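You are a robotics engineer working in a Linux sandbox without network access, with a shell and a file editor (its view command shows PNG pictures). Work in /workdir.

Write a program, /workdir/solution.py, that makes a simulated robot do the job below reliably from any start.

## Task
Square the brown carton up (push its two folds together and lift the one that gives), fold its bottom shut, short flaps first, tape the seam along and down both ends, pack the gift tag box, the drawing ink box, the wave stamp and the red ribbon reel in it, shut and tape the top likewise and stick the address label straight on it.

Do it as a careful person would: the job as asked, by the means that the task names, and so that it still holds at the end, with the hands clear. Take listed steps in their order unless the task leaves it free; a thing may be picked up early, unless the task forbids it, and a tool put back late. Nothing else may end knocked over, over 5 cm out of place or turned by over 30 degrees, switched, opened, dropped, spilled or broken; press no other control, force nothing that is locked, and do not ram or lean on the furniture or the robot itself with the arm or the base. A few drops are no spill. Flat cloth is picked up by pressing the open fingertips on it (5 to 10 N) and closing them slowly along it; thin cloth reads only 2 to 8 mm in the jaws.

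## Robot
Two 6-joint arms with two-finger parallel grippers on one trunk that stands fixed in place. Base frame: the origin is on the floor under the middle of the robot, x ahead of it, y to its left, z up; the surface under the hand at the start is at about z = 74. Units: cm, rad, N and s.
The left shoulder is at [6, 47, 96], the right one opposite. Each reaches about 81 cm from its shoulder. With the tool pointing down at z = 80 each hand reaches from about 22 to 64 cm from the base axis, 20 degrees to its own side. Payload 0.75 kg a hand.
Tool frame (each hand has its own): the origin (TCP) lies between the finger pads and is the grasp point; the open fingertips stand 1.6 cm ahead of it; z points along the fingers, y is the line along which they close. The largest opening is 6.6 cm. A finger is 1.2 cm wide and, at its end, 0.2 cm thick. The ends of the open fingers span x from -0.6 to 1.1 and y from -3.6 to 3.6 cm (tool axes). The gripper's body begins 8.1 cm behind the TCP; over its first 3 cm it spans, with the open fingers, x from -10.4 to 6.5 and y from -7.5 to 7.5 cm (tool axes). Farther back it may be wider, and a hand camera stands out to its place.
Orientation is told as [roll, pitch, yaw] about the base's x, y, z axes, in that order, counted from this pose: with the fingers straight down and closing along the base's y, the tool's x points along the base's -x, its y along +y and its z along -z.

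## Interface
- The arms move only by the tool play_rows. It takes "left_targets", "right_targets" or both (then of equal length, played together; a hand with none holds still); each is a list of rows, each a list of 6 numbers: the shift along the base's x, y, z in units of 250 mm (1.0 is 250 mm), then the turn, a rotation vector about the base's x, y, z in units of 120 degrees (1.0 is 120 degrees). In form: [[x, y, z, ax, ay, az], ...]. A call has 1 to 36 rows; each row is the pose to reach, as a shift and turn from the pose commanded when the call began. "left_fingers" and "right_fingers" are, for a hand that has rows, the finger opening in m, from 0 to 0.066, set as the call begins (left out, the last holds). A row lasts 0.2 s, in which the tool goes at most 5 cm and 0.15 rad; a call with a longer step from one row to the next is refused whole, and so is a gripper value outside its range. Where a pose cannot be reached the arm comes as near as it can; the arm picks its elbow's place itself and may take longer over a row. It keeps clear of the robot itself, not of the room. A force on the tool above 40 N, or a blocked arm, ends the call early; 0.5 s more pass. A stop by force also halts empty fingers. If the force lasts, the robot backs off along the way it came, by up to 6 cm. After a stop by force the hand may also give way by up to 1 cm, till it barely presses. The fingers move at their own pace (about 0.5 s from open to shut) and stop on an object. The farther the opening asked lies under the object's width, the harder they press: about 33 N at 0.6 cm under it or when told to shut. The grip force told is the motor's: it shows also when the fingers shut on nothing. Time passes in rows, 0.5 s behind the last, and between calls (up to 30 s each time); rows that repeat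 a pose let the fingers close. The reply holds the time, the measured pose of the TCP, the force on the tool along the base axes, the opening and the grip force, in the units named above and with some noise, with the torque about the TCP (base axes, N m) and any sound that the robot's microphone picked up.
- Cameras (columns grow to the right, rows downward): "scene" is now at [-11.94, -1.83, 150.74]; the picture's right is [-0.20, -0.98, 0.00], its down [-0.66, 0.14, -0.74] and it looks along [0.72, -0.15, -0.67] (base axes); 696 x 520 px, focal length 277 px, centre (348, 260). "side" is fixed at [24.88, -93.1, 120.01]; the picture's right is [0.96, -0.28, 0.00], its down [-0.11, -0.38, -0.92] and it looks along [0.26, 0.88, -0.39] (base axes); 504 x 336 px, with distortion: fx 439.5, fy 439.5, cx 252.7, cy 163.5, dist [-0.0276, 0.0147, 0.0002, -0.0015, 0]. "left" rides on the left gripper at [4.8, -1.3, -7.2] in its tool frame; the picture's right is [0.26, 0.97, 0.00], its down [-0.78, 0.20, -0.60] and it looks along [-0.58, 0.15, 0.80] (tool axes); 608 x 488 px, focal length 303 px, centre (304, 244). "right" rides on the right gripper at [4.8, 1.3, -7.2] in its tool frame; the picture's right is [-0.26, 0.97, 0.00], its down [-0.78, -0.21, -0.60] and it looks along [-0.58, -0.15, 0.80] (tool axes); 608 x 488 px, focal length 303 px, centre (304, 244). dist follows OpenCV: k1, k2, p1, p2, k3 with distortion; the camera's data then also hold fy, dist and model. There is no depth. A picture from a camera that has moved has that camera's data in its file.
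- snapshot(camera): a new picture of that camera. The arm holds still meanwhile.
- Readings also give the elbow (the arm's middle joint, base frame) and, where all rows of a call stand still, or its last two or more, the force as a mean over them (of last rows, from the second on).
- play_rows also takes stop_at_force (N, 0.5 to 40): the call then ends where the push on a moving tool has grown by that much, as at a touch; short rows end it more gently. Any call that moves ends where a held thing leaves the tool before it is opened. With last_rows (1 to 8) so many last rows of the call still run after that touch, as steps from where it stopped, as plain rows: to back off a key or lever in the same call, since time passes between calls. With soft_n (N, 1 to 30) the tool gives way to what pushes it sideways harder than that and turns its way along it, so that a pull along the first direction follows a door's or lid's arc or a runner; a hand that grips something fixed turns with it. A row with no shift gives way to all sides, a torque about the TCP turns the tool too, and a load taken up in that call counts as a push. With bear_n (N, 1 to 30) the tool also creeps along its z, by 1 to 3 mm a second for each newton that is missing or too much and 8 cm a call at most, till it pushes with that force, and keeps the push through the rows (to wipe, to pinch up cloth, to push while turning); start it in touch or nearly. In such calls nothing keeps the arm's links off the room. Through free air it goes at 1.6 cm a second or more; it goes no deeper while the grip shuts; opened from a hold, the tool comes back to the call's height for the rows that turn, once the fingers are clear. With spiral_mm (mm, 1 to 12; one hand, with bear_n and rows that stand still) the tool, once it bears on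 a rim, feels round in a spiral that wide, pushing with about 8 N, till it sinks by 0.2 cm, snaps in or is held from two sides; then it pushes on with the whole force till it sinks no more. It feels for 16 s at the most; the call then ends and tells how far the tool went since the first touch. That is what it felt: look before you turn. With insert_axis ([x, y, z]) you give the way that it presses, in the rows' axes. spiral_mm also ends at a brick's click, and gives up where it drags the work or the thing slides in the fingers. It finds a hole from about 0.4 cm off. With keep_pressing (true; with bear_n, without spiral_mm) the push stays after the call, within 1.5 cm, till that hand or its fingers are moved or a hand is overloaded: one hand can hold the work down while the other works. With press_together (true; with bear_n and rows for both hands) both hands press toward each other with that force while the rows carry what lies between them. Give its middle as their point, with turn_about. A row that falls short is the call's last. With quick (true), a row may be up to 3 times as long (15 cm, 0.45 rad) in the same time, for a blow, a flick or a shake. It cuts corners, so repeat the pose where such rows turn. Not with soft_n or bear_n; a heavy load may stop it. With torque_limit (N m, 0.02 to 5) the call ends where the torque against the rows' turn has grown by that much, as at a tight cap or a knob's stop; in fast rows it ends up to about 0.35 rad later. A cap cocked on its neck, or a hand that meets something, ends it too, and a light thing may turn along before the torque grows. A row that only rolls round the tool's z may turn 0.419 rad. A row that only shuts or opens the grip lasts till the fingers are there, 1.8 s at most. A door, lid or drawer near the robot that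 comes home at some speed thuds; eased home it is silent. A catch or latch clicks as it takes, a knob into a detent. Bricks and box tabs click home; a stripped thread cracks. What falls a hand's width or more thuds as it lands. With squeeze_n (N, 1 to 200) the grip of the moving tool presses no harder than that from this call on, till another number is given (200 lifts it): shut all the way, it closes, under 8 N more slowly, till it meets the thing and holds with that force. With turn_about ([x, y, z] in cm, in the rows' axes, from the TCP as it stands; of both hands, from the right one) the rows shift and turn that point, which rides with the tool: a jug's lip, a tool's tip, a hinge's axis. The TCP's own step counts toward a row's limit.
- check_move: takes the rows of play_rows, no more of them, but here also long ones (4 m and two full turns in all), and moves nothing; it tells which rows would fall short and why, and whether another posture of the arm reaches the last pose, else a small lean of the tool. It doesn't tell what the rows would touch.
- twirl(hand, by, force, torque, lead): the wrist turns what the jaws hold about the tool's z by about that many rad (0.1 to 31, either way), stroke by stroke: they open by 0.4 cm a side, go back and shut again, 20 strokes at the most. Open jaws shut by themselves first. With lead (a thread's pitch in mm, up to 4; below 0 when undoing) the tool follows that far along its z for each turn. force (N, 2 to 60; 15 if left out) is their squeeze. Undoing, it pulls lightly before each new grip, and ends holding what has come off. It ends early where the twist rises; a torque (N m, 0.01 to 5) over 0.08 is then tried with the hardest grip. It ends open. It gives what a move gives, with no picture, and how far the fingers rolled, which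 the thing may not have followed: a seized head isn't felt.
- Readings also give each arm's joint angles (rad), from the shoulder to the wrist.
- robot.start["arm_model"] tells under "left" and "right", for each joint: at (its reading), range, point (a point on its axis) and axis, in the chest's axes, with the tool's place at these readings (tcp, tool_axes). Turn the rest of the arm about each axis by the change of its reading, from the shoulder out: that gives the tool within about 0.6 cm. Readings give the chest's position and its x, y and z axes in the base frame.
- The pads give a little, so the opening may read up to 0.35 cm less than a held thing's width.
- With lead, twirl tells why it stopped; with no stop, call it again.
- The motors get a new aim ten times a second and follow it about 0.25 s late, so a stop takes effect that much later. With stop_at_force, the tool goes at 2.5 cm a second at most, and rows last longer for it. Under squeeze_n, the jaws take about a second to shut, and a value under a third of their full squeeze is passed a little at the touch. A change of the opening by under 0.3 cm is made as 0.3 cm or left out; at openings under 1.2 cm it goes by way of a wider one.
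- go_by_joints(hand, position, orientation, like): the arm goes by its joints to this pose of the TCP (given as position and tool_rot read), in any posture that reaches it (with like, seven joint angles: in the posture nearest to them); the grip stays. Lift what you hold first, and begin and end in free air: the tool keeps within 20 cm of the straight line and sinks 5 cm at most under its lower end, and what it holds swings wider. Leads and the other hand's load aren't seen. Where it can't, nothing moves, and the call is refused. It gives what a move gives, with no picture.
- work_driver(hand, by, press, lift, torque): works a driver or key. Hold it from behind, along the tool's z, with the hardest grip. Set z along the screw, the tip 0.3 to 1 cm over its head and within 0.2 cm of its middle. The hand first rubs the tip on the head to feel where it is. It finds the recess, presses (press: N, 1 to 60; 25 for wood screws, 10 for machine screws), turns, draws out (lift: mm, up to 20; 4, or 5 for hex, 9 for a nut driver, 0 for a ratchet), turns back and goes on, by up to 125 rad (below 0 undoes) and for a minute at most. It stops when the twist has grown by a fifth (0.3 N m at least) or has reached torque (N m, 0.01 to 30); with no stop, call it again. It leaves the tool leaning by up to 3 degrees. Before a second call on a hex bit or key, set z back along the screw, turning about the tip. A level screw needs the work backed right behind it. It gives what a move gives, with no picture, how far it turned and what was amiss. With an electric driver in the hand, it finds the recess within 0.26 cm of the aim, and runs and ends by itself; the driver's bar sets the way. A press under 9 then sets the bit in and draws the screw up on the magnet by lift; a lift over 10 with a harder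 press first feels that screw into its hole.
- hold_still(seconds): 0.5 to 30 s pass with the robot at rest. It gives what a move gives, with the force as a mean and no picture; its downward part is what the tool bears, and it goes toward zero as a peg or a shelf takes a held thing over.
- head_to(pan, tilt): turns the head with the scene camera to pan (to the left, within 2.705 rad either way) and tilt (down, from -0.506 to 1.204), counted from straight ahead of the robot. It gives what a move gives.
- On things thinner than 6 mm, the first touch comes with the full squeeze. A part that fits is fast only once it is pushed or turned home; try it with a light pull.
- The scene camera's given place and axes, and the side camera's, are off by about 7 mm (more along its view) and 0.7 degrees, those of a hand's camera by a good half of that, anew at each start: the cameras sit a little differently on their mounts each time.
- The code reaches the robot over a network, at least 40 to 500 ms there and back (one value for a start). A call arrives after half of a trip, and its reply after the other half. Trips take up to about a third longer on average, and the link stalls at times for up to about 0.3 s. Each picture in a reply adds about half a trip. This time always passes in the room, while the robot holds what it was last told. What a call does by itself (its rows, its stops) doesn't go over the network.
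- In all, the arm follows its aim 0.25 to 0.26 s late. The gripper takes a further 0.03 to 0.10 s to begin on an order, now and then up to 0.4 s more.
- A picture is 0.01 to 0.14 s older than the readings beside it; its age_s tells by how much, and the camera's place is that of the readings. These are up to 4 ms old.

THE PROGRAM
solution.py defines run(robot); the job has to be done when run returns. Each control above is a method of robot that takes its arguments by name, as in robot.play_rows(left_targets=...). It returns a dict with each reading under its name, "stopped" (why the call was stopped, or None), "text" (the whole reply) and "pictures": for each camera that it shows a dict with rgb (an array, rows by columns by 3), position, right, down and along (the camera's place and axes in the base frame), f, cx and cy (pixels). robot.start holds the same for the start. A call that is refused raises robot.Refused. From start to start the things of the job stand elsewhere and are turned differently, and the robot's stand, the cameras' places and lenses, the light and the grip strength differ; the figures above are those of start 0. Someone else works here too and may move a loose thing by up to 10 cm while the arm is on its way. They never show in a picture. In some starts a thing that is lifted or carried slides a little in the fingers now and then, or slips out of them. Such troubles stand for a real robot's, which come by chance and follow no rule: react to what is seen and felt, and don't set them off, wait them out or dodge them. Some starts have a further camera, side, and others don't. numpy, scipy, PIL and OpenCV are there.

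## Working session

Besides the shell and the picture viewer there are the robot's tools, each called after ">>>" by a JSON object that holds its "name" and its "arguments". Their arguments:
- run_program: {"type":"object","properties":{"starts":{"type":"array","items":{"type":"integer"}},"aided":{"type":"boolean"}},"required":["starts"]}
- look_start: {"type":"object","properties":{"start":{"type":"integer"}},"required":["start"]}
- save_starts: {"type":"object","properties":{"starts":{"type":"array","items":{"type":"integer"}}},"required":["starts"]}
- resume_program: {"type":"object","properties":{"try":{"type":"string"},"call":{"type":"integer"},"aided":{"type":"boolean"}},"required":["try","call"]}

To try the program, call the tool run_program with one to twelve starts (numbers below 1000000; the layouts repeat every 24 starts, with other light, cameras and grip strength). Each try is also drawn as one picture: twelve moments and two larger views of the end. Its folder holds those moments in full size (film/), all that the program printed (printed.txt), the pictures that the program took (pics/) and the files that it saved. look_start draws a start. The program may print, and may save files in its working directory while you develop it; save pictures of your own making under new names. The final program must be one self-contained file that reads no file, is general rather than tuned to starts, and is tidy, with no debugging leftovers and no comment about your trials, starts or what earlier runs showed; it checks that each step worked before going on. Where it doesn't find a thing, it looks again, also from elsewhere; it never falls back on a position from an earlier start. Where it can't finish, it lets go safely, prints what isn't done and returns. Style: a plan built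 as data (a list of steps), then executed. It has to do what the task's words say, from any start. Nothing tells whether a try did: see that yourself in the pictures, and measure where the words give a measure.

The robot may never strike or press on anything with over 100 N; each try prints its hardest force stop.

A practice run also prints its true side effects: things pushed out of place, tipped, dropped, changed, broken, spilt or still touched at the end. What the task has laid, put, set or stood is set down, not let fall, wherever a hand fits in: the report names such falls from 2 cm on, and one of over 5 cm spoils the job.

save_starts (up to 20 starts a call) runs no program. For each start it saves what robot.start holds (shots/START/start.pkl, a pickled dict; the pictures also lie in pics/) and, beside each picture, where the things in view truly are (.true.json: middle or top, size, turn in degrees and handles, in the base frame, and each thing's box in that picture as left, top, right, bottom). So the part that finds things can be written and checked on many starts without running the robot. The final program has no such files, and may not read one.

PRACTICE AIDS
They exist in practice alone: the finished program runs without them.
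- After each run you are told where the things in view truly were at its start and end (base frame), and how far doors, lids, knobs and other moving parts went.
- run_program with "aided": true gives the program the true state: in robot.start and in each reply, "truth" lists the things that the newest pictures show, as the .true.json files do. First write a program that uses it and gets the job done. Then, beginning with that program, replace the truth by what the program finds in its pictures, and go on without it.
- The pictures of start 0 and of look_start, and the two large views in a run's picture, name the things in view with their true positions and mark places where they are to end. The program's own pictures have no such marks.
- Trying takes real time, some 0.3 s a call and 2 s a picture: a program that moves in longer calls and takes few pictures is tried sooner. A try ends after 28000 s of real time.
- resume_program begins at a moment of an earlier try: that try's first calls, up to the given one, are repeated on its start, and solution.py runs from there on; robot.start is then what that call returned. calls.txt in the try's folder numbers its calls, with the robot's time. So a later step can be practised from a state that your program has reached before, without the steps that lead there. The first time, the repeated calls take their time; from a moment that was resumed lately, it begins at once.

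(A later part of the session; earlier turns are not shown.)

```bash
cd /workdir; ls; ls src dev dev/old tmp | head -100; wc -l src/*.py; cat b.sh; cat src/a_geometry.py src/b_arms.py
```

```text
b.sh
dev
pics
runs
shots
solution.py
src
start0
tmp
dev:
harness.py
old

dev/old:
base0.py
e1.py
rig0.py

src:
a_geometry.py
b_arms.py
c_vision.py
d_things.py
e_job.py
f_handling.py
g_carton.py
z_plan.py

tmp:
camfit.py
lay.py
lib.py
m.png
m2.png
mock.py
mont.py
ortho.py
sub.py
summ.py
t.py
t1.py
t2.py
t3.py
t4.py
t5.py
t6.py
t7.py
t8.py
up.py
v.py
x.py
  121 src/a_geometry.py
  264 src/b_arms.py
  248 src/c_vision.py
   85 src/d_things.py
  142 src/e_job.py
  265 src/f_handling.py
  317 src/g_carton.py
   42 src/z_plan.py
 1484 total
#!/bin/bash
# b.sh            final build;   b.sh 'python config'   dev build
cd /workdir
cat src/*.py > solution.py
if [ $# -gt 0 ]; then cat dev/harness.py >> solution.py; for a in "$@"; do if [ -f "$a" ]; then cat "$a" >> solution.py; else echo "$a" >> solution.py; fi; done; fi
python3 -c "exec(compile(open('/workdir/solution.py').read(),'solution.py','exec'))" && wc -l solution.py
"""Square up, fold, tape, pack, shut and label a carton with two arms.

Lengths are in cm and forces in N.  Headings, tilts and flap angles are in degrees, joint angles in rad.
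"""
import itertools
import math
import re
from dataclasses import dataclass, field

import cv2
import numpy as np
from scipy.optimize import least_squares
from scipy.spatial.transform import Rotation

# ---------------------------------------------------------------- geometry

UP = np.array([0.0, 0.0, 1.0])
NONE = np.zeros(3)
TABLE = 74.0
TOOL_DOWN = np.diag([-1.0, 1.0, -1.0])
TIP = 1.6


class Trouble(Exception):
    """A step did not go as planned."""


def vec(*values):
    return np.array(values, float)


def norm(v):
    return float(np.linalg.norm(v))


def unit(v):
    return v / norm(v)


def sind(degrees):
    return math.sin(math.radians(degrees))


def cosd(degrees):
    return math.cos(math.radians(degrees))


def wrap(degrees, period=360):
    return (degrees + period / 2) % period - period / 2


def level(heading):
    """The level unit vector with this heading."""
    return vec(cosd(heading), sind(heading), 0)


def heading_of(v):
    return math.degrees(math.atan2(v[1], v[0]))


def at_height(point, z):
    return vec(point[0], point[1], z)


def rot_y(a):
    c, s = math.cos(a), math.sin(a)
    return np.array([[c, 0, s], [0, 1.0, 0], [-s, 0, c]])


def rot_z(a):
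    c, s = math.cos(a), math.sin(a)
    return np.array([[c, -s, 0], [s, c, 0], [0, 0, 1.0]])


def yawed(degrees):
    return rot_z(math.radians(degrees))


def exp_rot(v):
    return cv2.Rodrigues(np.asarray(v, float))[0]


def log_rot(matrix):
    return Rotation.from_matrix(matrix).as_rotvec()


def about(axis, degrees):
    return exp_rot(axis * math.radians(degrees))


def aim(heading, tilt, roll=0.0):
    """Tool axes that lean from straight down toward a heading, then roll about the fingers."""
    return yawed(heading) @ rot_y(math.radians(180 - tilt)) @ yawed(roll)


def tip_at(point, axes):
    """The tool pose that puts the fingertips at a point."""
    return point - axes[:, 2] * TIP, axes


def shifted(pose, shift):
    return pose[0] + shift, pose[1]


def gap(a, b):
    """The distance and the angle between two poses."""
    return norm(a[0] - b[0]), math.acos(np.clip((np.sum(a[1] * b[1]) - 1) / 2, -1, 1))


def between(a, b, count):
    """Evenly spaced poses after a, up to b."""
    turn = log_rot(b[1] @ a[1].T)
    return [(a[0] + (b[0] - a[0]) * i / count, exp_rot(turn * i / count) @ a[1]) for i in range(1, count + 1)]


def cuboid(xs, ys, zs):
    return np.array([[x, y, z] for x in xs for y in ys for z in zs], float)


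def drum(x, y, radius, zs, sides=20):
    return np.array([[x + radius * cosd(a), y + radius * sind(a), z] for a in np.arange(sides) * 360 / sides for z in zs])


# ---------------------------------------------------------------- the arms

HANDS = ('left', 'right')
OTHER = {'left': 'right', 'right': 'left'}
UPPER_ARM, FOREARM, WRIST, ELBOW_BEND = 30.594, 30.0, 20.0, 0.1974
LOW_STOPS = vec(-3.054, -1.815, 0.62, -3.054, -1.832, -3.054)
HIGH_STOPS = vec(3.054, 1.2217, 3.106, 3.054, 2.199, 3.054)
TRAILING = vec(1.5, 10, 7, 3, 3, 4) / 1000
STIFFNESS = vec(86, 270, 225, 35, 75, 20) * 100
WIDEST = 6.6
HAND_HULL = np.vstack([cuboid((0,), (-3.6, 3.6), (TIP,)), cuboid((-2.2, 2.2), (-8, 8), (-6.5, -9.5)),
                       cuboid((6.5,), (-3, 3), (-7, -9)), cuboid((-10.4,), (-2.5, 2.5), (-10, -13.5)),
                       cuboid((-3, 3), (-3, 3), (-WRIST,))])


class Slipped(Trouble):
    """What the fingers held has left them."""


def joint_room(joints):
    return float(min((joints - LOW_STOPS).min(), (HIGH_STOPS - joints).min()))


class Arm:
    """One arm's kinematics, its latest readings and what it has been told.  A pose is (TCP, tool axes)."""

    def __init__(self, name):
        self.name, self.sense = name, -1.0 if name == 'left' else 1.0
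        self.shoulder, self.offset = vec(6, -47 * self.sense, 96), NONE
        self.pose = self.goal = self.sent = self.joints = self.aimed = self.force = self.width = None
        self.trim, self.push, self.lag = NONE, NONE, np.zeros(6)
        self.load = None

    def read(self, reply):
        turn = Rotation.from_euler('xyz', reply[f'{self.name}_tool_rot']).as_matrix()
        self.pose = vec(*reply[f'{self.name}_position']) + self.offset, turn @ TOOL_DOWN
        self.joints = np.delete(vec(*reply[f'{self.name}_joint angles']), 2)
        self.force, self.width = vec(*reply[f'{self.name}_contact_force']), reply[f'{self.name}_gripper_width']

    def rest(self):
        """Take the measured pose for the commanded one."""
        self.goal, self.sent, self.aimed = self.pose, self.pose, self.joints
        self.trim = self.push = NONE

    def seen_off(self, by):
        """The hand has been seen so far from where it was thought to be."""
        self.offset, self.shoulder = self.offset + by, self.shoulder + by
        self.pose, self.goal, self.sent = (shifted(pose, by) for pose in (self.pose, self.goal, self.sent))

    def chain(self, joints):
        """The pose, the elbow, the wrist and the axes of the six joints."""
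        waist = rot_z(self.sense * joints[0])
        elbow = self.shoulder + waist @ rot_y(joints[1] + ELBOW_BEND)[:, 2] * UPPER_ARM
        forearm = waist @ rot_y(joints[1] + joints[2])
        wrist = elbow + forearm[:, 2] * FOREARM
        rolled = forearm @ rot_z(self.sense * joints[3])
        axes = rolled @ rot_y(joints[4]) @ rot_z(self.sense * joints[5])
        pins = [self.sense * UP, waist[:, 1], waist[:, 1], self.sense * forearm[:, 2], rolled[:, 1], self.sense * axes[:, 2]]
        return (wrist + axes[:, 2] * WRIST, axes), elbow, wrist, np.array(pins)

    def postures(self, pose):
        """Both sets of joint angles that give a pose, whatever the joints' stops."""
        x, y, z = pose[0] - pose[1][:, 2] * WRIST - self.shoulder
        span = math.sqrt(x * x + y * y + z * z)
        if not 5 < span < UPPER_ARM + FOREARM - 0.01:
            return []
        waist, slope = math.atan2(y, x), math.atan2(math.hypot(x, y), z)
        upper = slope - math.acos((UPPER_ARM ** 2 + span ** 2 - FOREARM ** 2) / (2 * UPPER_ARM * span)) - ELBOW_BEND
        fore = slope + math.acos((FOREARM ** 2 + span ** 2 - UPPER_ARM ** 2) / (2 * FOREARM * span))
        m = (rot_z(waist) @ rot_y(fore)).T @ pose[1]
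        bend = math.acos(min(1.0, max(-1.0, m[2, 2])))
        return [vec(self.sense * waist, upper, fore - upper, self.sense * math.atan2(k * m[1, 2], k * m[0, 2]),
                    k * bend, self.sense * math.atan2(k * m[2, 1], -k * m[2, 0])) for k in (1, -1)]

    def nearest(self, pose, joints):
        return min(self.postures(pose), key=lambda q: abs(q - joints)[3:5].sum(), default=None)

    def room_along(self, joints, path):
        """The least distance from the joints' stops and from a straight wrist along a path; below 0 if it is not possible."""
        room, last = joint_room(joints), path[0]
        for pose in path[1:]:
            distance, angle = gap(last, pose)
            for part in between(last, pose, math.ceil(max(distance / 4, angle / 0.25, 1))):
                following = self.nearest(part, joints)
                if following is None or abs(following - joints).max() > 0.9:
                    return -1.0
                joints, room = following, min(room, joint_room(following), abs(following[4]) - 0.1)
            last = pose
        return room

    def posture_for(self, path):
        """The room along a path and the joint angles to begin it with."""
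        options = [(self.room_along(q, path), q) for q in self.postures(path[0])]
        return max(options, key=lambda o: min(o[0], 0.25) + 0.1 * (o[1][4] > 0) * (o[0] > 0.05), default=(-1.0, None))

    def commands(self, path, push):
        """What to command so that the soft joints follow a path and press with a force: (pose, joints' state) a row."""
        lag, last, rows = self.lag, self.aimed, []
        for i, pose in enumerate(path):
            joints = self.nearest(shifted(pose, self.trim), last)
            if joints is None or joint_room(joints) < min(-0.1, joint_room(last) - 1e-6) or abs(joints - last).max() > 0.7:
                raise Trouble(f'the {self.name} arm cannot follow its path at {np.round(pose[0])}')
            lag, last = np.clip(lag + (joints - last) / 0.012, -1, 1), joints
            (tcp, _), elbow, wrist, pins = self.chain(joints)
            levers = np.cross(pins, tcp - np.array([self.shoulder, self.shoulder, elbow, wrist, wrist, wrist]))
            upper, fore, hand = np.diff([self.shoulder, elbow, wrist, tcp], axis=0) @ np.cross(pins[1], UP) / (30, 30, 20)
            sag = vec(0, 12 * upper + 11 * fore + 3 * hand, 6 * fore + 3 * hand, -0.55 * levers[3, 2], -0.25 * levers[4, 2], 0) / 1000
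            force = self.push + (push - self.push) * min(1, (i + 1) / min(len(path), 4))
            rows.append((self.chain(joints + TRAILING * lag - sag + levers @ force / STIFFNESS)[0], (lag, joints)))
        return rows

    def raised(self, pose, floor):
        """The pose lifted till hand and load clear a height, and drawn in if the arm is too short for that."""
        hull = HAND_HULL if self.load is None else np.vstack([HAND_HULL, self.load])
        tcp = pose[0] + UP * max(0.0, floor - pose[0][2] - (hull @ pose[1][2]).min())
        out = tcp - pose[1][:, 2] * WRIST - self.shoulder
        if tcp[2] > pose[0][2] and norm(out) > 58:
            tcp = tcp - unit(at_height(out, 0)) * (norm(out[:2]) - math.sqrt(58 ** 2 - out[2] ** 2))
        return tcp, pose[1]

    def sweep(self, first, last, floor):
        """A path that is straight in the joints but keeps above a height."""
        for count in range(2, 120):
            path = [self.chain(first + (last - first) * i / count)[0] for i in range(count + 1)]
            steps = np.array([gap(a, b) for a, b in zip(path, path[1:])]).max(0)
            if steps[0] < 4.4 and steps[1] < 0.135 and abs(last - first).max() / count < 0.2:
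                break
        return [self.raised(pose, floor) for pose in path[1:]]


class Motion:
    """Moves the two arms along paths."""

    def __init__(self, robot):
        self.robot = robot
        self.left, self.right = Arm('left'), Arm('right')
        self.arms = {'left': self.left, 'right': self.right}
        self.heard = []
        self.read(robot.start)
        for arm in self.arms.values():
            arm.rest()

    def read(self, reply):
        for arm in self.arms.values():
            arm.read(reply)
        self.heard += str(reply.get('heard') or '').replace(',', ' ').split()

    def play(self, paths, fingers=None, push=None, **options):
        """Play one path for each named hand, a pose a row."""
        count = max(map(len, paths.values()))
        paths = {hand: path + path[-1:] * (count - len(path)) for hand, path in paths.items()}
        push = {hand: (push or {}).get(hand, self.arms[hand].push) for hand in paths}
        options.update({f'{hand}_fingers': min(width, WIDEST) / 100 for hand, width in (fingers or {}).items()})
        for _ in range(8):
            paths = self._play_till_stop(paths, push, options)
            if not paths:
                return
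        raise Trouble('the arm stops again and again')

    def _play_till_stop(self, paths, push, options):
        """Returns what is left of the paths after a harmless stop."""
        arms = [self.arms[hand] for hand in paths]
        rows, last = [], [arm.sent for arm in arms]
        for i, row in enumerate(zip(*(arm.commands(paths[arm.name], push[arm.name]) for arm in arms))):
            steps = np.array([gap(a, b[0]) for a, b in zip(last, row)]).max(0)
            parts = math.ceil(max(steps[0] / 4.9, steps[1] / 0.147, 1))
            rows += [(i, poses, [state for _, state in row]) for poses in zip(*(between(a, b[0], parts) for a, b in zip(last, row)))]
            last = rows[-1][1]
        for first in range(0, len(rows), 36):
            chunk = rows[first:first + 36]
            targets = {f'{arm.name}_targets': [[*((poses[k][0] - arm.sent[0]) / 25).tolist(),
                                                *(log_rot(poses[k][1] @ arm.sent[1].T) * 1.5 / math.pi).tolist()]
                                               for _, poses, _ in chunk] for k, arm in enumerate(arms)}
            reply = self.robot.play_rows(**targets, **options)
            self.read(reply)
            short = [key for key in reply if 'out of reach' in key]
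            if reply['stopped'] or short:
                for arm in arms:
                    arm.rest()
                why = reply['stopped'] or short[0]
                if 'left the tool' not in why:
                    raise Trouble(why)
                if any(arm.load is not None and (len(arms) == 1 or f'{arm.name} hand' in why) for arm in arms):
                    raise Slipped(why)
                row = int((re.findall(r'row (\d+)', why) or [1])[0])
                return {hand: path[chunk[min(row, len(chunk)) - 1][0]:] for hand, path in paths.items()}
            for arm, pose, state in zip(arms, *chunk[-1][1:]):
                arm.goal, arm.sent, arm.push = paths[arm.name][chunk[-1][0]], pose, push[arm.name]
                arm.lag, arm.aimed = state
        return None

    def move(self, ways, speed=15.0, spin=0.6, hold=0, **options):
        """Go straight through a pose or a list of poses with each named hand, both in step."""
        ways = {hand: way if isinstance(way, list) else [way] for hand, way in ways.items()}
        paths = {hand: [self.arms[hand].goal] for hand in ways}
        for k in range(max(map(len, ways.values()))):
            ends = {hand: way[min(k, len(way) - 1)] for hand, way in ways.items()}
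            distance, angle = np.array([gap(paths[hand][-1], ends[hand]) for hand in ways]).max(0)
            count = math.ceil(max(distance / speed * 5, angle / spin * 5, 1) - 1e-6)
            for hand in ways:
                paths[hand] += between(paths[hand][-1], ends[hand], count)
        self.play({hand: path[1:] + path[-1:] * hold for hand, path in paths.items()}, **options)

    def shift(self, hand, by, **options):
        self.move({hand: shifted(self.arms[hand].goal, by)}, **options)

    def stay(self, hands, rows=3, **options):
        self.play({hand: [self.arms[hand].goal] * rows for hand in hands}, **options)

    def grip(self, hand, width, rows=4, **options):
        self.stay([hand], rows, fingers={hand: width}, **options)

    def settle(self, *hands, within=0.25):
        """In free air: trim the command till the hands read where they are meant to be."""
        for _ in range(3):
            off = [arm for arm in map(self.arms.get, hands) if norm(arm.goal[0] - arm.pose[0]) > within]
            if not off:
                return
            for arm in off:
                arm.trim = arm.trim + 0.8 * np.clip(arm.goal[0] - arm.pose[0], -1.5, 1.5)
            self.stay([arm.name for arm in off], 2)

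    def by_joints(self, arm, pose, joints):
        turn = Rotation.from_matrix(pose[1] @ TOOL_DOWN).as_euler('xyz')
        reply = self.robot.go_by_joints(hand=arm.name, position=(pose[0] - arm.offset).tolist(), orientation=turn.tolist(),
                                        like=np.insert(joints, 2, 0).tolist())
        self.read(reply)
        arm.rest()
        if reply['stopped']:
            raise Trouble(reply['stopped'])
        arm.goal, arm.sent, arm.aimed = pose, pose, arm.nearest(pose, arm.joints)

    def lift(self, hands, floor, push=None):
        """Ease off and rise till these hands clear a height."""
        arms = [self.arms[hand] for hand in hands]
        ups = {arm.name: arm.raised(arm.goal, floor) for arm in arms}
        push = {hand: (push or {}).get(hand, NONE) for hand in hands}
        if any(gap(ups[arm.name], arm.goal)[0] > 0.2 or norm(arm.push - push[arm.name]) > 0 for arm in arms):
            self.move(ups, speed=18, push=push)

    def travel(self, ways, floor, fingers=None, speed=15.0, push=None):
        """Up, across above a height and down to the first pose of each way, in a posture that can go on along that way."""
        ways = {hand: way if isinstance(way, list) else [way] for hand, way in ways.items()}
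        self.lift(list(ways), floor, push)
        paths = {}
        for hand, way in ways.items():
            arm = self.arms[hand]
            arm.trim, above = NONE, arm.raised(way[0], floor)
            room, joints = arm.posture_for([above] + way)
            if room < -0.05:
                raise Trouble(f'the {hand} hand cannot reach {np.round(way[0][0])}')
            present = arm.nearest(arm.goal, arm.joints)
            if present[4] * joints[4] < 0 or min(abs(present[4]), abs(joints[4])) < 0.12:
                self.lift([hand], floor + 7, push)
                above = arm.raised(above, floor + 7)
                self.by_joints(arm, above, arm.nearest(above, joints))
                paths[hand] = [above]
            else:
                paths[hand] = arm.sweep(present, joints, floor)
        self.play(paths, fingers, push)
        if any(gap(self.arms[hand].goal, way[0])[0] > 0.05 for hand, way in ways.items()):
            self.move({hand: way[0] for hand, way in ways.items()}, speed)
```

```bash
cd /workdir; cat src/c_vision.py src/d_things.py src/e_job.py
```

```text
# ---------------------------------------------------------------- pictures

# Hues as (log red/green, log blue/green), counted from the hue of the table top.
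HUES = {'card': (0.26, -0.30), 'cream': (0.12, -0.17), 'tape': (0.48, -0.85), 'yellow': (0.24, -1.15),
        'teal': (-0.70, 0.06), 'blue': (-0.48, 0.46), 'navy': (-0.20, 0.52), 'red': (1.10, 0.05)}


def ramp(values, low, high):
    return np.clip((values - low) / (high - low), 0, 1)


def sample(image, pixels):
    pixels = pixels.astype(np.float32)
    return cv2.remap(image, pixels[..., 0], pixels[..., 1], cv2.INTER_LINEAR, borderMode=cv2.BORDER_CONSTANT)


class Picture:
    """One picture, its camera's place, and how much each pixel looks like each paint."""

    def __init__(self, raw, known_table=None):
        self.eye = vec(*raw['position'])
        self.axes = Rotation.from_matrix(np.column_stack([raw['right'], raw['down'], raw['along']])).as_matrix()
        self.focal, self.centre = raw['f'], vec(raw['cx'], raw['cy'])
        self.rgb = cv2.GaussianBlur(np.asarray(raw['rgb'], np.float32), (0, 0), 0.6)
        logs = np.log(self.rgb + 8)
        hue = np.dstack([logs[..., 0] - logs[..., 1], logs[..., 2] - logs[..., 1]])
        self.table = self._table_colour(hue) or known_table or (-0.055, -0.04, 160.0)
        self.hue = hue - np.float32(self.table[:2])
        self.light = self.rgb.max(2) / self.table[2]
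        pale = np.linalg.norm(self.hue - np.float32([0.05, 0]), axis=2) < 0.17
        self.clear = 1 - ((self.light < 0.5) & pale | (self.light < 0.14)).astype(np.float32)
        self.paints = {}

    def _table_colour(self, hue):
        rows, cols = np.mgrid[0:hue.shape[0]:3, 0:hue.shape[1]:3].reshape(2, -1)
        x, y, _ = self.onto(np.column_stack([cols, rows]), TABLE).T
        hues, green = hue[rows, cols], self.rgb[rows, cols, 1]
        keep = (abs(x - 51) < 17) & (abs(y + 40) < 56) & (green > 70) & (abs(hues - [-0.06, -0.045]).max(1) < 0.11)
        if keep.sum() < 300:
            return None
        hues, green = hues[keep], green[keep]
        middle = np.median(hues, 0)
        for radius in (0.05, 0.035, 0.03):
            near = np.linalg.norm(hues - middle, axis=1) < max(radius, np.linalg.norm(hues - middle, axis=1).min() + 0.01)
            middle = np.median(hues[near], 0)
        return float(middle[0]), float(middle[1]), float(np.percentile(green[near], 80))

    def hidden_only_by(self, parts):
        """Take dark places outside these convex parts for shadows, not for the robot."""
        self.clear = np.maximum(self.clear, 1 - stencil([self.project(part) for part in parts], self.clear.shape))

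    def project(self, points):
        local = (points - self.eye) @ self.axes
        return local[..., :2] / np.maximum(local[..., 2:], 0.5) * self.focal + self.centre

    def onto(self, pixels, z):
        """Where the rays through these pixels meet a level plane."""
        rays = np.column_stack([(pixels - self.centre) / self.focal, np.ones(len(pixels))]) @ self.axes.T
        return self.eye + rays * ((z - self.eye[2]) / np.minimum(rays[:, 2:], -1e-3))

    def paint(self, names):
        """From 0 to 1 for each pixel: does it bear one of these paints?"""
        if names == 'robot':
            return ramp(self.light, 0.85, 0.4)
        if names not in self.paints:
            self.paints[names] = (np.max([self._likeness(name) for name in names.split()], 0) * self.clear).astype(np.float32)
        return self.paints[names]

    def _likeness(self, name):
        red, blue = self.hue[..., 0], self.hue[..., 1]
        if name == 'white':
            bright = np.maximum(ramp(self.light, 1.12, 1.3), ramp(red, 0.025, 0.06) * ramp(self.light, 0.55, 0.75))
            return bright * (abs(red - 0.06) < 0.16) * (abs(blue - 0.02) < 0.1)
        if name == 'table':
            return ramp(np.hypot(red, blue), 0.07, 0.035) * (self.light < 1.25)
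        size = math.hypot(*HUES[name])
        a, b = vec(*HUES[name]) / size
        along, across = (red * a + blue * b) / size, abs(red * b - blue * a)
        likeness = ramp(along, 0.15, 0.85) * ramp(across - 0.22 * along * size, 0.09, 0.04)
        if name == 'tape':
            likeness *= ramp(along, 0.55, 0.7)
        if name == 'cream':
            likeness *= ramp(self.light, 0.95, 1.15) * ramp(along, 1.9, 1.5)
        return likeness

    def top_view(self, image, middle, reach, z, cell):
        """A square of a level plane as seen from above; rows run along x and columns along y."""
        steps = np.arange(-round(reach / cell), round(reach / cell) + 1) * cell
        x, y = np.meshgrid(middle[0] + steps, middle[1] + steps, indexing='ij')
        return sample(image, self.project(np.dstack([x, y, np.full_like(x, z)])))


# A shape is a function from a vector of parameters to a list of (paints, corners of a convex part).
# The first of a part's paints is the one that tells it from other things.

def stencil(outlines, size):
    mask = np.zeros(size, np.uint8)
    for outline in outlines:
        hull = cv2.convexHull(np.clip(outline * 16, -1e6, 1e6).astype(np.int32))
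        cv2.fillConvexPoly(mask, hull, 1, shift=4)
    return mask


def search(picture, shape, guess, reach, turns):
    """Slide a shape's outline over the table for each turn; its parameters begin with x, y and yaw."""
    guess = np.array(guess, float)
    corners = np.vstack([part for _, part in shape(guess)])
    z = corners[:, 2].mean()
    radius = np.linalg.norm(picture.onto(picture.project(corners), z)[:, :2] - guess[:2], axis=1).max() * 1.15 + 2
    cell = float(np.clip(radius / 30, 0.25, 0.6))
    half = round(min(radius, 45) / cell)
    views = {}
    best = (-9.0, guess)
    for turn in turns:
        trial = guess + np.eye(len(guess))[2] * turn
        parts, score, area = shape(trial), 0, 0
        for names in {names for names, _ in parts}:
            if names not in views:
                views[names] = [picture.top_view(image, guess, half * cell + reach, z, cell)
                                for image in (picture.paint(names), picture.paint(names.split()[0]), picture.clear)]
            like, key, clear = views[names]
            flat = [(picture.onto(picture.project(p), z)[:, :2] - guess[:2])[:, ::-1] / cell + half for n, p in parts if n == names]
            inside = stencil(flat, (2 * half + 1,) * 2).astype(np.float32)
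            around = cv2.dilate(inside, np.ones((9, 9))) - inside
            score = score + cv2.matchTemplate(0.6 * like + 1.4 * key - 0.5 * clear - 0.2, inside, cv2.TM_CCORR)
            score = score - 0.6 * cv2.matchTemplate(like, around, cv2.TM_CCORR)
            area += inside.sum()
        row, col = np.unravel_index(score.argmax(), score.shape)
        if score[row, col] / max(area, 1) > best[0]:
            trial[:2] += (vec(row, col) - (score.shape[0] - 1) / 2) * cell
            best = (score[row, col] / max(area, 1), trial)
    return best[1]


def outline_samples(picture, parts):
    """Points on the outline of each paint: two corner numbers, the share between them, the outward normal."""
    pixels = [picture.project(part) for _, part in parts]
    hulls = [cv2.convexHull(p.astype(np.float32), returnPoints=False)[:, 0] for p in pixels]
    sides = []
    for p, hull in zip(pixels, hulls):
        along = np.roll(p[hull], -1, 0) - p[hull]
        length = np.linalg.norm(along, axis=1) + 1e-9
        sides.append((length, along[:, ::-1] * [1, -1] / length[:, None]))
    spacing = max(1.2, sum(length.clip(0, 900).sum() for length, _ in sides) / (250 * len(parts) ** 0.5))
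    samples, first = {}, 0
    for k, ((names, _), p, hull, (length, normals)) in enumerate(zip(parts, pixels, hulls, sides)):
        counts = np.round(length.clip(0, 900) / spacing).astype(int)
        side = np.repeat(np.arange(len(hull)), counts)
        share = (np.arange(len(side)) - np.repeat(np.cumsum(counts) - counts, counts) + 0.5) / counts[side]
        a, b = hull[side], np.roll(hull, -1)[side]
        beyond = p[a] + (p[b] - p[a]) * share[:, None] + normals[side] * 0.7
        free = np.ones(len(side), bool)
        for j, (other, _) in enumerate(parts):
            if j != k and other == names:
                free &= (np.einsum('sij,ij->si', beyond[:, None] - pixels[j][hulls[j]], sides[j][1]) > 0).any(1)
        samples.setdefault(names, []).append(np.column_stack([a + first, b + first, share, normals[side]])[free])
        first += len(p)
    return {names: np.vstack(rows) for names, rows in samples.items()}


def edge_offsets(picture, names, points, normals, width, on_dark):
    """How far along each normal the paint ends (nan where it does not), and whether that place is in plain view."""
    steps = np.arange(-width - 2, width + 2.01, 0.5)
    line = points[:, None] + normals[:, None] * steps[:, None]
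    like, rgb, clear = (sample(image, line) for image in (picture.paint(names), picture.rgb, picture.clear))
    drop = like[:, :-8] - like[:, 8:]
    slope = np.linalg.norm(rgb[:, 3:-5] - rgb[:, 5:-3], axis=2)
    strength = slope * ramp(drop, 0.25, 0.7) * np.exp(-0.4 * (steps[4:-4] / width) ** 2)
    rows = np.arange(len(points))
    peak = strength[:, 1:-1].argmax(1) + 1
    before, top, after = (strength[rows, peak + k] for k in (-1, 0, 1))
    offset = steps[4:-4][peak] + 0.5 * np.clip((before - after) / np.minimum(2 * (before - 2 * top + after), -1e-6), -0.5, 0.5)
    found = (top > 2) & (drop[rows, peak] > 0.35)
    middle = len(steps) // 2
    shown = (clear[:, middle - 4] > 0.5) | (names == 'robot')
    if not on_dark:
        found &= clear[rows, peak + 8] > 0.5
        shown &= clear[:, middle + 4] > 0.5
    return np.where(found, offset, np.nan), shown


@dataclass
class Fit:
    values: np.ndarray
    edges: float
    fill: float
    shown: float

    @property
    def good(self):
        return self.edges > 0.5 and self.fill > 0.4 and self.shown > 0.3


def refine(picture, shape, guess, spread, slack=1.5, on_dark=False):
    """Move a shape's outline onto the picture's edges.  spread: how far each parameter may be from the guess."""
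    guess, spread = np.array(guess, float), np.array(spread, float)
    free = spread > 0

    def corners(step):
        values = guess.copy()
        values[free] += step * spread[free]
        return values, picture.project(np.vstack([part for _, part in shape(values)]))

    def on_outline(pixels, rows):
        a, b = pixels[rows[:, 0].astype(int)], pixels[rows[:, 1].astype(int)]
        return a + (b - a) * rows[:, 2:3]

    step, hits, shown = np.zeros(free.sum()), 0, np.zeros(1, bool)
    scale = picture.focal / norm(shape(guess)[0][1].mean(0) - picture.eye)
    fine = max(1.0, 0.12 * scale)
    for share in (1, 1, 0.6, 0.4, 0.25, 0.15):
        width = round(max(2 * fine, slack * scale * share))
        values, pixels = corners(step)
        found, shown = [], []
        for names, rows in outline_samples(picture, shape(values)).items():
            if len(rows):
                offset, plain = edge_offsets(picture, names, on_outline(pixels, rows), rows[:, 3:], width, on_dark)
                found.append(np.column_stack([rows, offset])[np.isfinite(offset)])
                shown += list(plain)
        if sum(map(len, found)) < 8:
            return Fit(values, 0.0, 0.0, 0.0)
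        rows = np.vstack(found)
        base = on_outline(pixels, rows)
        slopes = np.column_stack([((on_outline(corners(step + 1e-3 * one)[1], rows) - base) * rows[:, 3:5]).sum(1) * 1e3
                                  for one in np.eye(len(step))])
        change = np.zeros_like(step)
        for _ in range(6):
            miss = rows[:, 5] - slopes @ change
            weight = 1 / (1 + (miss / max(0.6 * fine, width * 0.35)) ** 2) ** 2 / (2 * fine) ** 2
            change = np.linalg.solve(slopes.T * weight @ slopes + np.eye(len(step)), slopes.T * weight @ rows[:, 5] - step)
        step = step + change
        hits = (abs(rows[:, 5] - slopes @ change) < 1.2 * fine).sum()
    values = corners(step)[0]
    parts, like, area = shape(values), 0.0, 1e-6
    for names in {names for names, _ in parts}:
        inside = stencil([picture.project(p) for n, p in parts if n == names], picture.clear.shape)
        like += (picture.paint(names) * inside).sum()
        area += (np.maximum(picture.clear, names == 'robot') * inside).sum()
    return Fit(values, min(1.0, hits / max(sum(shown), 8)), float(like / area), float(np.mean(shown)))


def locate(picture, shape, guess, reach, turns, spread, on_dark=False):
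    """Search for a shape within reach of a guess, then fit it."""
    rough = search(picture, shape, guess, reach, turns)
    if norm(rough[:2] - guess[:2]) > 3:
        rough = search(picture, shape, rough, 3, np.array(turns) - (rough[2] - guess[2]))
    return refine(picture, shape, rough, spread, on_dark=on_dark)

# ---------------------------------------------------------------- the things of the job

LENGTH, WIDTH, BOARD, FLAP = 20.0, 14.0, 0.35, 7.05
LONG_HINGE, SHORT_HINGE = 5.07, 4.68
LABEL_HEIGHT = 81.5


@dataclass(frozen=True)
class Goods:
    name: str
    size: tuple
    paints: str
    period: int
    depth: float


GIFT = Goods('gift tag box', (9.0, 5.2, 3.0), 'teal white', 180, 1.9)
INK = Goods('drawing ink box', (4.2, 4.2, 5.5), 'yellow navy', 90, 2.4)
STAMP = Goods('wave stamp', (6.4, 4.0, 2.7), 'cream card', 180, 1.7)
REEL = Goods('red ribbon reel', (5.2, 5.2, 2.4), 'red white', 15, 1.6)
GOODS = (GIFT, INK, STAMP, REEL)


def placed(points, values, z=0.0):
    return points @ yawed(values[2]).T + vec(values[0], values[1], z)


def goods_shape(goods):
    """Parameters: x, y, yaw, height of the foot."""
    a, b, c = goods.size
    body = drum(0, 0, a / 2, (0, c)) if goods is REEL else cuboid((-a / 2, a / 2), (-b / 2, b / 2), (0, c))
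    return lambda values: [(goods.paints, placed(body, values, values[3]))]


def label_shape(values):
    """Parameters: x, y, heading of the long side, height."""
    return [('white', placed(cuboid((-5.7, 5.7), (-3.8, 3.8), (0,)), values, values[3]))]


GUN_PARTS = [('blue', cuboid((-6.55, 6.55), (-1.05, 1.05), (-1.4, 1.4))), ('tape blue', drum(12.45, 2.7, 5.3, (-2.5, 2.5))),
             ('blue navy', drum(12.45, 2.7, 3.6, (2.5,)))]
GUN_MIDDLE = TABLE + 2.9


def gun_shape(values):
    """The tape gun on its side.  Parameters: x, y, heading and height of the handle."""
    return [(names, placed(part, values, values[3])) for names, part in GUN_PARTS]


def finger_shape(axes, width):
    """Both fingers of a hand.  Parameters: x, y, nothing, z of the TCP."""
    finger = np.vstack([cuboid((-0.3, 0.85), (0, 0.2), (TIP,)), cuboid((-0.65, 1.55), (0, 1.26), (-1.5,))]) + vec(0, width / 2, 0)
    return lambda values: [('robot', values[[0, 1, 3]] + (finger * (1, side, 1)) @ axes.T) for side in (1, -1)]


def panel(a, b, across, outward):
    return np.array([p + q + r for p in (a, b) for q in (NONE, across) for r in (NONE, outward * BOARD)])


def tube_shape(values):
    """The carton on its side.  Parameters: x, y of the lower wall, heading of the flaps, angle of the side walls."""
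    lean = vec(0, -cosd(values[3]), sind(values[3])) * WIDTH + UP * 0.1
    left, right = vec(0, LENGTH / 2, BOARD), vec(0, -LENGTH / 2, BOARD)
    outward = np.cross(lean, vec(1, 0, 0)) / WIDTH
    walls = [(left, right, -UP, LONG_HINGE), (left + lean, right + lean, UP, LONG_HINGE),
             (left, left + lean, outward, SHORT_HINGE), (right, right + lean, -outward, SHORT_HINGE)]
    return [('card', placed(panel(a - vec(hinge + FLAP, 0, 0), b - vec(hinge + FLAP, 0, 0), vec(2 * (hinge + FLAP), 0, 0), n), values, TABLE))
            for a, b, n, hinge in walls]


def box_shape(middle_height):
    """The standing carton.  Parameters: x, y, heading of its length, skew, then how far the upper flaps
    are folded in: left and right long flap, front and back short flap."""
    def shape(values):
        along, across = vec(1, 0, 0), vec(sind(values[3]), cosd(values[3]), 0)
        sides = [(across * sign * WIDTH / 2, along * LENGTH, vec(0, sign, 0), LONG_HINGE) for sign in (1, -1)]
        sides += [(along * sign * LENGTH / 2, across * WIDTH, np.cross(across, UP) * sign, SHORT_HINGE) for sign in (1, -1)]
        parts = []
        for (middle, span, outward, hinge), fold in zip(sides, values[4:8]):
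            a, b = middle - span / 2 + UP * hinge, middle + span / 2 + UP * hinge
            parts.append(panel(a, b, UP * (TABLE - middle_height - hinge), outward))
            parts.append(panel(a, b, (UP * cosd(fold) - outward * sind(fold)) * FLAP, outward * cosd(fold) + UP * sind(fold)))
        return [('card', placed(part, values, middle_height)) for part in parts]
    return shape


# ---------------------------------------------------------------- looking

HEAD = dict(pan=-0.3, tilt=0.9)
PARK = {'left': (vec(31, 27, 103), aim(-30, 15)), 'right': (vec(34, -52, 103), aim(0, 15))}
LOW_FLOOR = 83.0


class Job(Motion):
    """The robot with all that it has found out so far."""

    def __init__(self, robot):
        super().__init__(robot)
        self.table_colours = {}
        self.mounts = dict.fromkeys(HANDS, NONE)
        self.scene_turn = np.eye(3)
        self.edge = None
        self.places = {}
        self.label = self.gun = self.gun_home = self.tube = self.box = None
        self.held = dict.fromkeys(HANDS)
        self.floor = LOW_FLOOR
        self.scene_eye = None

    def look(self, camera='scene'):
        reply = self.robot.snapshot(camera=camera)
        picture = Picture(reply['pictures'][camera], self.table_colours.get(camera))
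        self.table_colours[camera] = picture.table
        if camera == 'scene':
            picture.axes, self.scene_eye = self.scene_turn @ picture.axes, picture.eye
        else:
            arm = self.arms[camera]
            picture.eye = picture.eye + arm.offset - arm.pose[1] @ self.mounts[camera]
            finger = np.vstack([cuboid((-0.7, 1.2), (-0.4, 0.6), (2.0,)), cuboid((-2.5, 2.6), (-1.2, 4.5), (-5,))]) + vec(0, arm.width / 2, 0)
            picture.hidden_only_by([arm.pose[0] + (finger * (1, side, 1)) @ arm.pose[1].T for side in (1, -1)])
        return picture

    def park(self, *hands):
        hands = [hand for hand in hands or HANDS if gap(self.arms[hand].goal, PARK[hand])[0] > 1.5]
        if hands:
            self.travel({hand: PARK[hand] for hand in hands}, self.floor)

    def fingers_in(self, picture, hand, reach=0.0, rise=0.0):
        """How far from their readings a picture shows the fingers; None if it does not show them well."""
        arm = self.arms[hand]
        shape, guess = finger_shape(arm.pose[1], arm.width), np.insert(arm.pose[0], 2, 0)
        if reach:
            fit = locate(picture, shape, guess, reach, [0], (1, 1, 0, 0))
        else:
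            fit = refine(picture, shape, guess, (0.4, 0.4, 0, rise), slack=0.7)
        return (fit.values - guess)[[0, 1, 3]] if fit.edges > 0.55 and fit.fill > 0.6 else None


def sight_cameras(job):
    """Match all cameras to the fingers that they see."""
    job.robot.head_to(**HEAD)
    for arm in job.arms.values():
        job.by_joints(arm, shifted(arm.pose, UP), arm.joints)
    for z in (85, 92, 97):
        job.travel({'left': tip_at(vec(43, -6, z), aim(-75, 50)), 'right': tip_at(vec(43, -24, z), aim(75, 50))},
                   LOW_FLOOR, dict.fromkeys(HANDS, WIDEST))
        job.stay(HANDS, 2)
        picture = job.look()
        offsets = [job.fingers_in(picture, hand, reach=5) for hand in HANDS]
        if all(offset is not None for offset in offsets) and norm(offsets[0] - offsets[1]) < 2:
            break
    else:
        raise Trouble('the scene camera does not show the fingers')
    common, ray = np.mean(offsets, 0), (job.left.pose[0] + job.right.pose[0]) / 2 - picture.eye
    job.scene_turn = exp_rot(np.cross(unit(ray + common), unit(ray))) @ job.scene_turn
    for hand, offset in zip(HANDS, offsets):
        job.arms[hand].seen_off(offset - common)
    job.park()
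    for hand in HANDS:
        offset = job.fingers_in(job.look(hand), hand, rise=0.4)
        if offset is not None:
            job.mounts[hand] = job.mounts[hand] + offset @ job.arms[hand].pose[1]
    log('offsets', *offsets, 'mounts', *job.mounts.values())


def front_edge(picture):
    """The x at which the table top begins."""
    xs, ys = np.meshgrid(np.arange(20, 46, 0.25), np.arange(-60, 15, 1.0), indexing='ij')
    top = sample(picture.paint('table'), picture.project(np.dstack([xs, ys, np.full_like(xs, TABLE)]))) > 0.5
    begins = np.array([top[i:i + 8].all(0) & ~top[i - 1] for i in range(4, len(top) - 8)])
    votes = np.convolve(begins.sum(1), np.ones(5), 'same')
    if votes.max() < 8:
        raise Trouble("the table's edge is not to be seen")
    return float(xs[4 + votes.argmax(), 0])


def find_goods(picture, goods, guess, reach):
    fit = locate(picture, goods_shape(goods), guess, reach, range(0, goods.period, 15), (2, 2, 15 * (goods is not REEL), 0))
    if picture.eye[2] < 115:
        fit = refine(picture, goods_shape(goods), fit.values, (1, 1, 8 * (goods is not REEL), 0.4), slack=0.7)
    return fit.values if fit.good else None


def find_gun(picture, guess, reach):
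    fit = locate(picture, gun_shape, np.append(guess, GUN_MIDDLE), reach, range(-45, 46, 5), (2, 2, 6, 0))
    if picture.eye[2] < 115:
        fit = refine(picture, gun_shape, fit.values, (1, 1, 4, 0.5), slack=0.8)
    return fit.values[:3] if fit.good else None


def find_label(picture, guess, reach):
    fit = locate(picture, label_shape, guess, reach, range(-45, 46, 5), (2, 2, 8, 0), on_dark=True)
    return fit.values if fit.good and fit.edges > 0.7 else None


def find_flat_carton(picture):
    fit = locate(picture, tube_shape, vec(48, -14, 0, 2), 18, range(-50, 51, 5), (2, 2, 6, 0))
    return fit.values if fit.good else None


def views(job):
    """Pictures of the table from one place after the other."""
    job.park()
    yield job.look()
    for hand, x, y in (('left', 42, 10), ('right', 44, -50), ('right', 52, -20), ('left', 50, 20), ('right', 42, -78)):
        heading = heading_of(vec(x, y, 0) - job.arms[hand].shoulder)
        job.travel({hand: (vec(x, y, 102), aim(heading, 10))}, job.floor, {hand: WIDEST})
        yield job.look(hand)
        yield job.look()
        job.park()


def survey(job):
    for picture in views(job):
        job.edge = job.edge or front_edge(picture)
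        if job.tube is None:
            job.tube = find_flat_carton(picture)
        if job.gun is None:
            job.gun = find_gun(picture, vec(44, -52, 5), 16)
        if job.label is None:
            job.label = find_label(picture, vec(61, 9, 0, LABEL_HEIGHT), 12)
        for goods in GOODS:
            if job.places.get(goods) is None:
                job.places[goods] = find_goods(picture, goods, vec(48, 0, 0, TABLE), 28)
        if all(found is not None for found in (job.tube, job.gun, job.label, *job.places.values())):
            return
    raise Trouble('not all things are to be seen')
```

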